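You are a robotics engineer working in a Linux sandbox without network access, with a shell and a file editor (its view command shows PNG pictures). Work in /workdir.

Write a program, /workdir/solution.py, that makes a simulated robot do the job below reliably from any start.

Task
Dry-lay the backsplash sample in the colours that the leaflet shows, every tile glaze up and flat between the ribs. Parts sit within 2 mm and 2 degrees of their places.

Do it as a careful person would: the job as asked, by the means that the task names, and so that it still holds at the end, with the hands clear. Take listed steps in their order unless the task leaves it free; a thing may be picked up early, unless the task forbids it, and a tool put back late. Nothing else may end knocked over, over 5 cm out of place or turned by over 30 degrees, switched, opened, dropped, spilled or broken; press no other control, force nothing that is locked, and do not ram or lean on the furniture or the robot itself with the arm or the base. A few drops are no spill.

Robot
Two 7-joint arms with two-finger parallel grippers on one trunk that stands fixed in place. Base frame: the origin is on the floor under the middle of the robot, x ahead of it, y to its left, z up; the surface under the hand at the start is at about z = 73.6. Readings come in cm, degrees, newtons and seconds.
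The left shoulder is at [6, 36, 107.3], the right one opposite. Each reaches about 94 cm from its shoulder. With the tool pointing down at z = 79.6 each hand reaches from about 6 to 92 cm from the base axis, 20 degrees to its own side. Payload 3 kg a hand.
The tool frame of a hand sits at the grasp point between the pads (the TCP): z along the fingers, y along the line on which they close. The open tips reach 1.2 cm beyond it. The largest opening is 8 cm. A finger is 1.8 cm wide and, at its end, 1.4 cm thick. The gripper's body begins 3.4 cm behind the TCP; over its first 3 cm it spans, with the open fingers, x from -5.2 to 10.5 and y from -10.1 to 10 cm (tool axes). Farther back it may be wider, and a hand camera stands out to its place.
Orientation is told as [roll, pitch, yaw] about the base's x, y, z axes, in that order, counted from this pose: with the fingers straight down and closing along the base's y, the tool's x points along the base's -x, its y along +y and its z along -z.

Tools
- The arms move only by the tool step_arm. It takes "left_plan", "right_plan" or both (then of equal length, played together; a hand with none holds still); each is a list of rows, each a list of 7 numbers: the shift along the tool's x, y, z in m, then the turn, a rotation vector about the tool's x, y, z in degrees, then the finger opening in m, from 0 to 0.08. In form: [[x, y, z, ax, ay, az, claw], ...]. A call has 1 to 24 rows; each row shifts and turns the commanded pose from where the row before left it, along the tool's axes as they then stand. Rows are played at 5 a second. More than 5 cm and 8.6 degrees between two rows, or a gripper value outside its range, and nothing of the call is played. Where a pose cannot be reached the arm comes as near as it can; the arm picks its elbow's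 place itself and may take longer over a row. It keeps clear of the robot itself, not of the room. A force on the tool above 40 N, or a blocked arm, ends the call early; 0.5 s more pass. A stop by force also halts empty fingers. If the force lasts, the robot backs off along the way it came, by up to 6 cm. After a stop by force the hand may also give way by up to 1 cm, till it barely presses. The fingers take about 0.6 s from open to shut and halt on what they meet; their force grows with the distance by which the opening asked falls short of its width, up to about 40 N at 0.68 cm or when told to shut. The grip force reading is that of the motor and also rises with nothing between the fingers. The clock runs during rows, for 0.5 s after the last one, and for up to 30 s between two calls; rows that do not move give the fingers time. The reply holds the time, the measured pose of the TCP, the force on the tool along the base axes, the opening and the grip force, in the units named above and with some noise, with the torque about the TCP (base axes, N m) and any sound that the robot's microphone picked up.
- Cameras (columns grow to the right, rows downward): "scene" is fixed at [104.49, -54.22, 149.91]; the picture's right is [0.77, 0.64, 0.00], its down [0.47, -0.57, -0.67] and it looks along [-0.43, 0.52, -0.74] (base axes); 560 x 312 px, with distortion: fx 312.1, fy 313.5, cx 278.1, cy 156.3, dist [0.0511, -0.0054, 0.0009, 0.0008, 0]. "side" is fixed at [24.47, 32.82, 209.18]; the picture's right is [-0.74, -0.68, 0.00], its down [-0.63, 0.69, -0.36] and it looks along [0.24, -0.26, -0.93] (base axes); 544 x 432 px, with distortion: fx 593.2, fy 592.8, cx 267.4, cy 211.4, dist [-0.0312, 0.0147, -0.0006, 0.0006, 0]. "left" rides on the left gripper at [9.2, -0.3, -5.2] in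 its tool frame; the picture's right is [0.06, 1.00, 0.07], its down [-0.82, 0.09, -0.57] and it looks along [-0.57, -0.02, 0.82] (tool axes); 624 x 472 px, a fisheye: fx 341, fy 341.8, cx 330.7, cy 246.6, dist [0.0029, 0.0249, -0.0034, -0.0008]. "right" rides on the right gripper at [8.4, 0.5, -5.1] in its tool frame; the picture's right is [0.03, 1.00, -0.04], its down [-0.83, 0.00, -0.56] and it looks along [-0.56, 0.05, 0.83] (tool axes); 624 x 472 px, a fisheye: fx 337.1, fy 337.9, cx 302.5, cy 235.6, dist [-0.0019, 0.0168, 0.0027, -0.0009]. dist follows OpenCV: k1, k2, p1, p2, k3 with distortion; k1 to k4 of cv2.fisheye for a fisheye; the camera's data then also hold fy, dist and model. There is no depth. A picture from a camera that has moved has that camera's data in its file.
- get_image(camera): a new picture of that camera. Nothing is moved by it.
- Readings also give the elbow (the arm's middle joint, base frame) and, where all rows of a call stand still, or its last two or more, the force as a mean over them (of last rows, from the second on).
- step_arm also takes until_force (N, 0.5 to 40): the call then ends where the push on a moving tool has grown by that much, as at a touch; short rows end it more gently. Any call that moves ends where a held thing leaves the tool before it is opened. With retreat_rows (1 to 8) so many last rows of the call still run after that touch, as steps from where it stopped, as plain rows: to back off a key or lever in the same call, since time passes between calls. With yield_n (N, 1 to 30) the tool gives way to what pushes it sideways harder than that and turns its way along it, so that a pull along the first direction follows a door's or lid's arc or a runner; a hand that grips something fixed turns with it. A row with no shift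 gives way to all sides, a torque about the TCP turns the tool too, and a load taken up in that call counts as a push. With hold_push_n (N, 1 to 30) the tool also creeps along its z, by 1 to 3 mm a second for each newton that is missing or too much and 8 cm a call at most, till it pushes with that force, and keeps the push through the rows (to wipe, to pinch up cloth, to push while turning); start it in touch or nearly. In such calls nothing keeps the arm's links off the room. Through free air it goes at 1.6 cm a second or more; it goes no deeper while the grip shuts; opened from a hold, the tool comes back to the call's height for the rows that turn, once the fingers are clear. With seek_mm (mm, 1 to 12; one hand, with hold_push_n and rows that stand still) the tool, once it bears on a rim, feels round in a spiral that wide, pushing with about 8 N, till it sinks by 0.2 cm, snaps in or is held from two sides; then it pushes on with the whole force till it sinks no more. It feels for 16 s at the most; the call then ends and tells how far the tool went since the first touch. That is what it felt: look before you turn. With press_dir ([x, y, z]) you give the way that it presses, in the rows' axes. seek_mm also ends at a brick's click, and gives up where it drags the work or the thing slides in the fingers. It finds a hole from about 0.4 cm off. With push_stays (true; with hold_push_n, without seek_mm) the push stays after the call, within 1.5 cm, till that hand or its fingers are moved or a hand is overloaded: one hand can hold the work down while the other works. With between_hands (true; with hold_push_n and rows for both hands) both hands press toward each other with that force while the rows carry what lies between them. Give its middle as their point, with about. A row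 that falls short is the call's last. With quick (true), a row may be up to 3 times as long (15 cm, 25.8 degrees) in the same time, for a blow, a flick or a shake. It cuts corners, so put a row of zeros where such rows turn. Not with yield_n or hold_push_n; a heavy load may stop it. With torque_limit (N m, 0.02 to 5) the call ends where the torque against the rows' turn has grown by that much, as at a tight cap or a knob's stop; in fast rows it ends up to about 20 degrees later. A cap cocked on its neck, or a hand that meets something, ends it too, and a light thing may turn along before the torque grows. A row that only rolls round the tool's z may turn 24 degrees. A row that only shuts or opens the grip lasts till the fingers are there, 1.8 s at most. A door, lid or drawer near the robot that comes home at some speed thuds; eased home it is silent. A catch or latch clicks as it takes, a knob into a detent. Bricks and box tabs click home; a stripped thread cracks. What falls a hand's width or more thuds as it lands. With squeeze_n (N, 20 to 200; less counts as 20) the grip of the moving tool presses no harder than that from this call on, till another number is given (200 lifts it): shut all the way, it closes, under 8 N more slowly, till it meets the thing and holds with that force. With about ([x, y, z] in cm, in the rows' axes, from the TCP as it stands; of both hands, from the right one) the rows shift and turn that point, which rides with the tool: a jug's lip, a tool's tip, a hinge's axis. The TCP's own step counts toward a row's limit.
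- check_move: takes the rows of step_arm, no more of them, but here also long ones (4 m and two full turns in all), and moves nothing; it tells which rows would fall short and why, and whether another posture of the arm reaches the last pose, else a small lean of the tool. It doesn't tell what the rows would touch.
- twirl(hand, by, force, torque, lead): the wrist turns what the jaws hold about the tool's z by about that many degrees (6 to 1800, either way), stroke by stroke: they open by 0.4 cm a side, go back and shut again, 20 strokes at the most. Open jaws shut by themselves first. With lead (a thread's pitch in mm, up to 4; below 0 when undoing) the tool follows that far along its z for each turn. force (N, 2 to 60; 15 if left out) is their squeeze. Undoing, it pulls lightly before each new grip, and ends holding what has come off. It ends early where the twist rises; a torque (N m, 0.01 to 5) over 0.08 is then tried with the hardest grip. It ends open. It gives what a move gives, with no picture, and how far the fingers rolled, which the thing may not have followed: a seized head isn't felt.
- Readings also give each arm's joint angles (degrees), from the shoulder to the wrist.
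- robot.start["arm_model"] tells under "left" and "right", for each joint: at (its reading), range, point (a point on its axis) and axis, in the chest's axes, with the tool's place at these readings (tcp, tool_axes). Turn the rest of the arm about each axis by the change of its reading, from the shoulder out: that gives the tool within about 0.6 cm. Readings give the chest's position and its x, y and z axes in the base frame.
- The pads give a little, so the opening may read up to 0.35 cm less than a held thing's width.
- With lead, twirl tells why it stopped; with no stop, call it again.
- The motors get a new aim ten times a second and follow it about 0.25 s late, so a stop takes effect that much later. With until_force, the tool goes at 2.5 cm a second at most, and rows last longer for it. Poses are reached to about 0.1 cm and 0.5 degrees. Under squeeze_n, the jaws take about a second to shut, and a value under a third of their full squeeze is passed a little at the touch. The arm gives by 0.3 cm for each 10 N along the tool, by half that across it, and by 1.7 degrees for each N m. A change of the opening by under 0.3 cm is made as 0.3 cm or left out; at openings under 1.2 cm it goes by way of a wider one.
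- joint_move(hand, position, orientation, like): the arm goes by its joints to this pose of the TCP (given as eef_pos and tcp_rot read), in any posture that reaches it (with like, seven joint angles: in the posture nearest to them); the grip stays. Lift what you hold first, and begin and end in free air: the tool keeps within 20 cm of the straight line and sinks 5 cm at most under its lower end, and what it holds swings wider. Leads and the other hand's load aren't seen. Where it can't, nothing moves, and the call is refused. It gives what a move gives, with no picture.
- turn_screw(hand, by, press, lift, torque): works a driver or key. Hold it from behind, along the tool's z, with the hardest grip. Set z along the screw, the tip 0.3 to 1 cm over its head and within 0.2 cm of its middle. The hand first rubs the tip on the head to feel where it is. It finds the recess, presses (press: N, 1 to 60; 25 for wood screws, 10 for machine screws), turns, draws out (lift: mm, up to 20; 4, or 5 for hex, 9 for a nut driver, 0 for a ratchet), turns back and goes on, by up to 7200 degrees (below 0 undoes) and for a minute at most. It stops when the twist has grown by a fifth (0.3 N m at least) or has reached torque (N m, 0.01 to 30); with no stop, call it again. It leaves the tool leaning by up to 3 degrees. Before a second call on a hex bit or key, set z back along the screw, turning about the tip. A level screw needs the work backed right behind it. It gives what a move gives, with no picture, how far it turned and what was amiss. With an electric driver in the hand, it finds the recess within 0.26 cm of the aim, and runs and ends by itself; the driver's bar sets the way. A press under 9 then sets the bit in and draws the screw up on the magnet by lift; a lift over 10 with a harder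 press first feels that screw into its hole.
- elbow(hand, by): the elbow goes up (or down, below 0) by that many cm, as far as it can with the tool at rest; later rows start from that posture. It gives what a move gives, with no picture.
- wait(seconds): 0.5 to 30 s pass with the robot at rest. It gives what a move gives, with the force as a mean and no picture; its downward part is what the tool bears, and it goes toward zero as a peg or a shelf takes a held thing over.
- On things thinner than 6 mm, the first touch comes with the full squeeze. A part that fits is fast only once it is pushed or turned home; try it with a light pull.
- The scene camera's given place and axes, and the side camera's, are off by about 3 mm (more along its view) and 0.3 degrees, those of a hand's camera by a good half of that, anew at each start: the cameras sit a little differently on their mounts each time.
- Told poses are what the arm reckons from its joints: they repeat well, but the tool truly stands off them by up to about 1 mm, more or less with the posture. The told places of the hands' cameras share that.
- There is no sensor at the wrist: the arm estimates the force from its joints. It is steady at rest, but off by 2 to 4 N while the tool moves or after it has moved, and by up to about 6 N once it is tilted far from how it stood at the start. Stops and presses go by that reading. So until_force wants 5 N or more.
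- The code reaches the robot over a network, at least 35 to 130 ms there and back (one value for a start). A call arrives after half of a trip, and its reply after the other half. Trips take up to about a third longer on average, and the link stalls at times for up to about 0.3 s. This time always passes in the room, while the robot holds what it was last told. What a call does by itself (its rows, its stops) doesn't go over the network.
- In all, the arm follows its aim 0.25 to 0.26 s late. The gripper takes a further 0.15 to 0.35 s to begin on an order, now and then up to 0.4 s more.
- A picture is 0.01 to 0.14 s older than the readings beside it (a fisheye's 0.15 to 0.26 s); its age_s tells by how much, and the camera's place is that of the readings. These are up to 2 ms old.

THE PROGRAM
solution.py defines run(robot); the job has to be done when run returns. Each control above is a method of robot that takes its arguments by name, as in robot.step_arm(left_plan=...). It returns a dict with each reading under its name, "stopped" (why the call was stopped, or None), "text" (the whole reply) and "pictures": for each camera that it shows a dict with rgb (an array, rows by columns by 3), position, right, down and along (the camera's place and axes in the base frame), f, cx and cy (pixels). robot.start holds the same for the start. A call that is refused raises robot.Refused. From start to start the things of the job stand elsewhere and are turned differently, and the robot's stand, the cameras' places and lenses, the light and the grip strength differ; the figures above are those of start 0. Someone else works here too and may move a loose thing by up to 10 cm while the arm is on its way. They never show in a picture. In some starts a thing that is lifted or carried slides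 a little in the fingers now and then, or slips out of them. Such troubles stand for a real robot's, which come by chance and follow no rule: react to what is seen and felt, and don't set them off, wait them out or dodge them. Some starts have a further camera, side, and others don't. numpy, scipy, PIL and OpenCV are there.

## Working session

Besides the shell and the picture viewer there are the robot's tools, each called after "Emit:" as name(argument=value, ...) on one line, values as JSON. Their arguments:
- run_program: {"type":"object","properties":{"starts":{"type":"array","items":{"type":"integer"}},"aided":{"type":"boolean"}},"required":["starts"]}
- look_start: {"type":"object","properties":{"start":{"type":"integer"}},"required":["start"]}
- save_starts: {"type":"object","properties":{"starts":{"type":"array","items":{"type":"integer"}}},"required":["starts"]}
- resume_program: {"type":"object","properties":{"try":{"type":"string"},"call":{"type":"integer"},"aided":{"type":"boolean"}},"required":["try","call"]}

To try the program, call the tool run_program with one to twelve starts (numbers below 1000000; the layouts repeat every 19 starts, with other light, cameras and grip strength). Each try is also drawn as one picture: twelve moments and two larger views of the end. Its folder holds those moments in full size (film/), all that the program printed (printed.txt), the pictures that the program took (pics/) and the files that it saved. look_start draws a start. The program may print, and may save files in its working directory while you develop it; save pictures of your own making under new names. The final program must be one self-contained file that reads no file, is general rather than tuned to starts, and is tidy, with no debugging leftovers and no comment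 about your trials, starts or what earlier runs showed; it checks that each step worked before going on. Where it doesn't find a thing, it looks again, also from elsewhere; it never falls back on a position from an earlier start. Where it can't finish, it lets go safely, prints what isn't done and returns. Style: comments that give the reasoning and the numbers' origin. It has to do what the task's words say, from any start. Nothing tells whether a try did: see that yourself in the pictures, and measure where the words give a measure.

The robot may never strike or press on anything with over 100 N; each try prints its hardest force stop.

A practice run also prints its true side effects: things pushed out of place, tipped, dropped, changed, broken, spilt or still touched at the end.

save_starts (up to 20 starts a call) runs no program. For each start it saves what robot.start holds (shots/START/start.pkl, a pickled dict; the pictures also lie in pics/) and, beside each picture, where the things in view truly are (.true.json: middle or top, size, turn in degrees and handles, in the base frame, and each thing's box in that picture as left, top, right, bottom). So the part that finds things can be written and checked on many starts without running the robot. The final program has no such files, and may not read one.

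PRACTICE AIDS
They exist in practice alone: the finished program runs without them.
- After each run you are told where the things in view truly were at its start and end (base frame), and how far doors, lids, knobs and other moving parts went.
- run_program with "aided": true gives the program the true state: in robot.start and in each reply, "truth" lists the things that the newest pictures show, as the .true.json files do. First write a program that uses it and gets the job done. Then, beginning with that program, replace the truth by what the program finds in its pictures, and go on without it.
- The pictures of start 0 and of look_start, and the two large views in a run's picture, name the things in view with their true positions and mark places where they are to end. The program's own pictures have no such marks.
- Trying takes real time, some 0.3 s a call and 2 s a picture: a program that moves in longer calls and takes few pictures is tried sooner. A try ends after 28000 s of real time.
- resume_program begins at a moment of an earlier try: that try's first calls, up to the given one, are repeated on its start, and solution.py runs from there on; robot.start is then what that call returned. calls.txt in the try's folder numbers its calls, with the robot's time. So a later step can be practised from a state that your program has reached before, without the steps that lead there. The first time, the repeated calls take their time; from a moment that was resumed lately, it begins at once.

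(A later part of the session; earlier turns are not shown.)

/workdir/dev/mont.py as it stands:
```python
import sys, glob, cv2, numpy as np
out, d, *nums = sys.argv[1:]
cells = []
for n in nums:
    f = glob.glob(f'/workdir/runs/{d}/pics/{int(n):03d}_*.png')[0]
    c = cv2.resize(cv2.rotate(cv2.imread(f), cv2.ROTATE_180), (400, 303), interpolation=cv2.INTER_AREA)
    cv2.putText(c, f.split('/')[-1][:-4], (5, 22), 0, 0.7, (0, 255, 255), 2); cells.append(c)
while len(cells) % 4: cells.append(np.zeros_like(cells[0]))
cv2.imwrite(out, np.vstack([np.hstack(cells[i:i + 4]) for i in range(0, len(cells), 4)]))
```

View /tmp/leaf025.png

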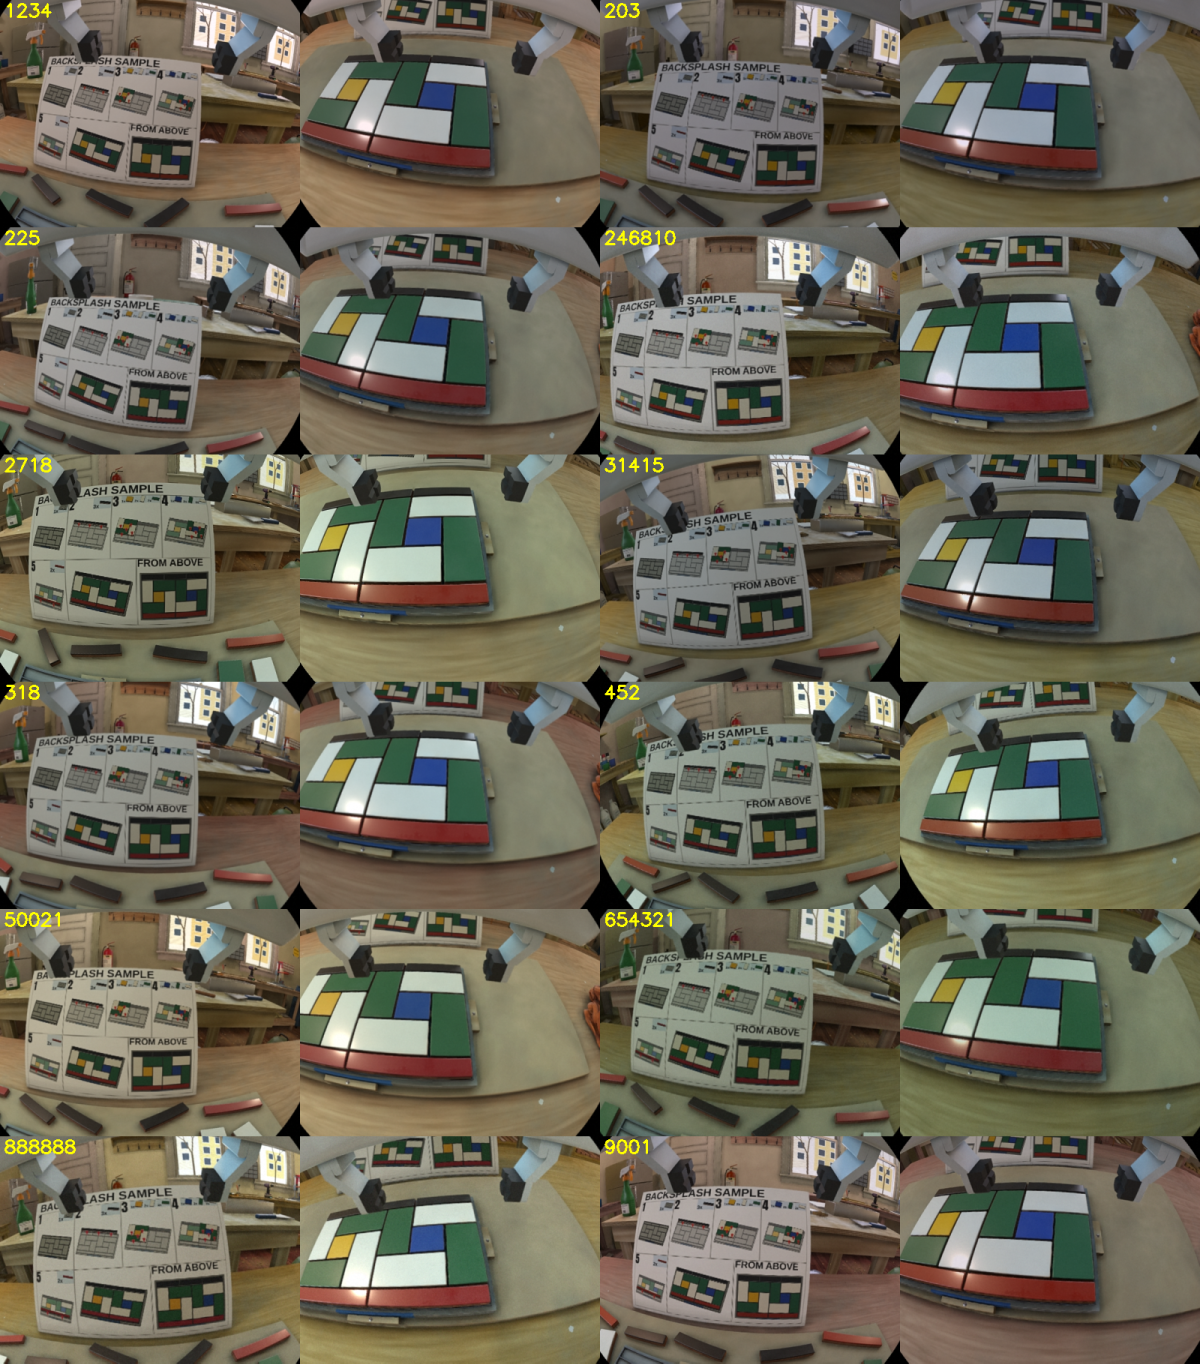

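```bash
cd /workdir && python dev/mont.py /tmp/a.png 025_start225 112 118 128 130 133 139 151 153 && python dev/mont.py /tmp/b.png 025_start654321 180 187 191 196 && python -c "
import cv2,numpy as np; cv2.imwrite('/tmp/ab.png',np.vstack([cv2.imread('/tmp/a.png'),cv2.imread('/tmp/b.png')]))"
```

```text
(no output)
```

View /tmp/ab.png

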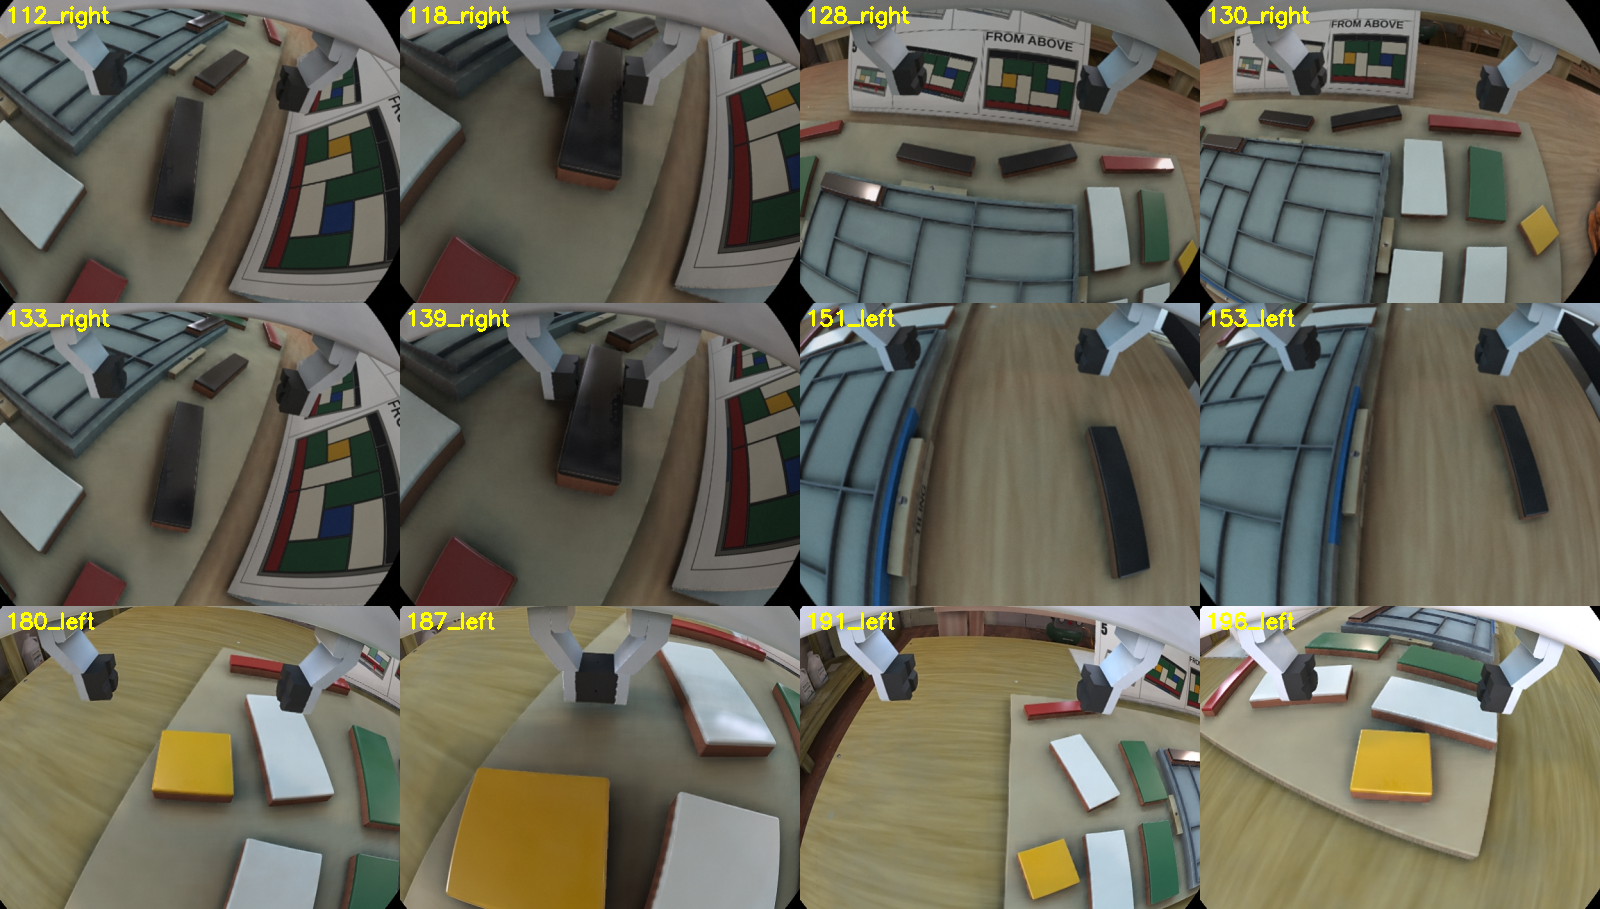

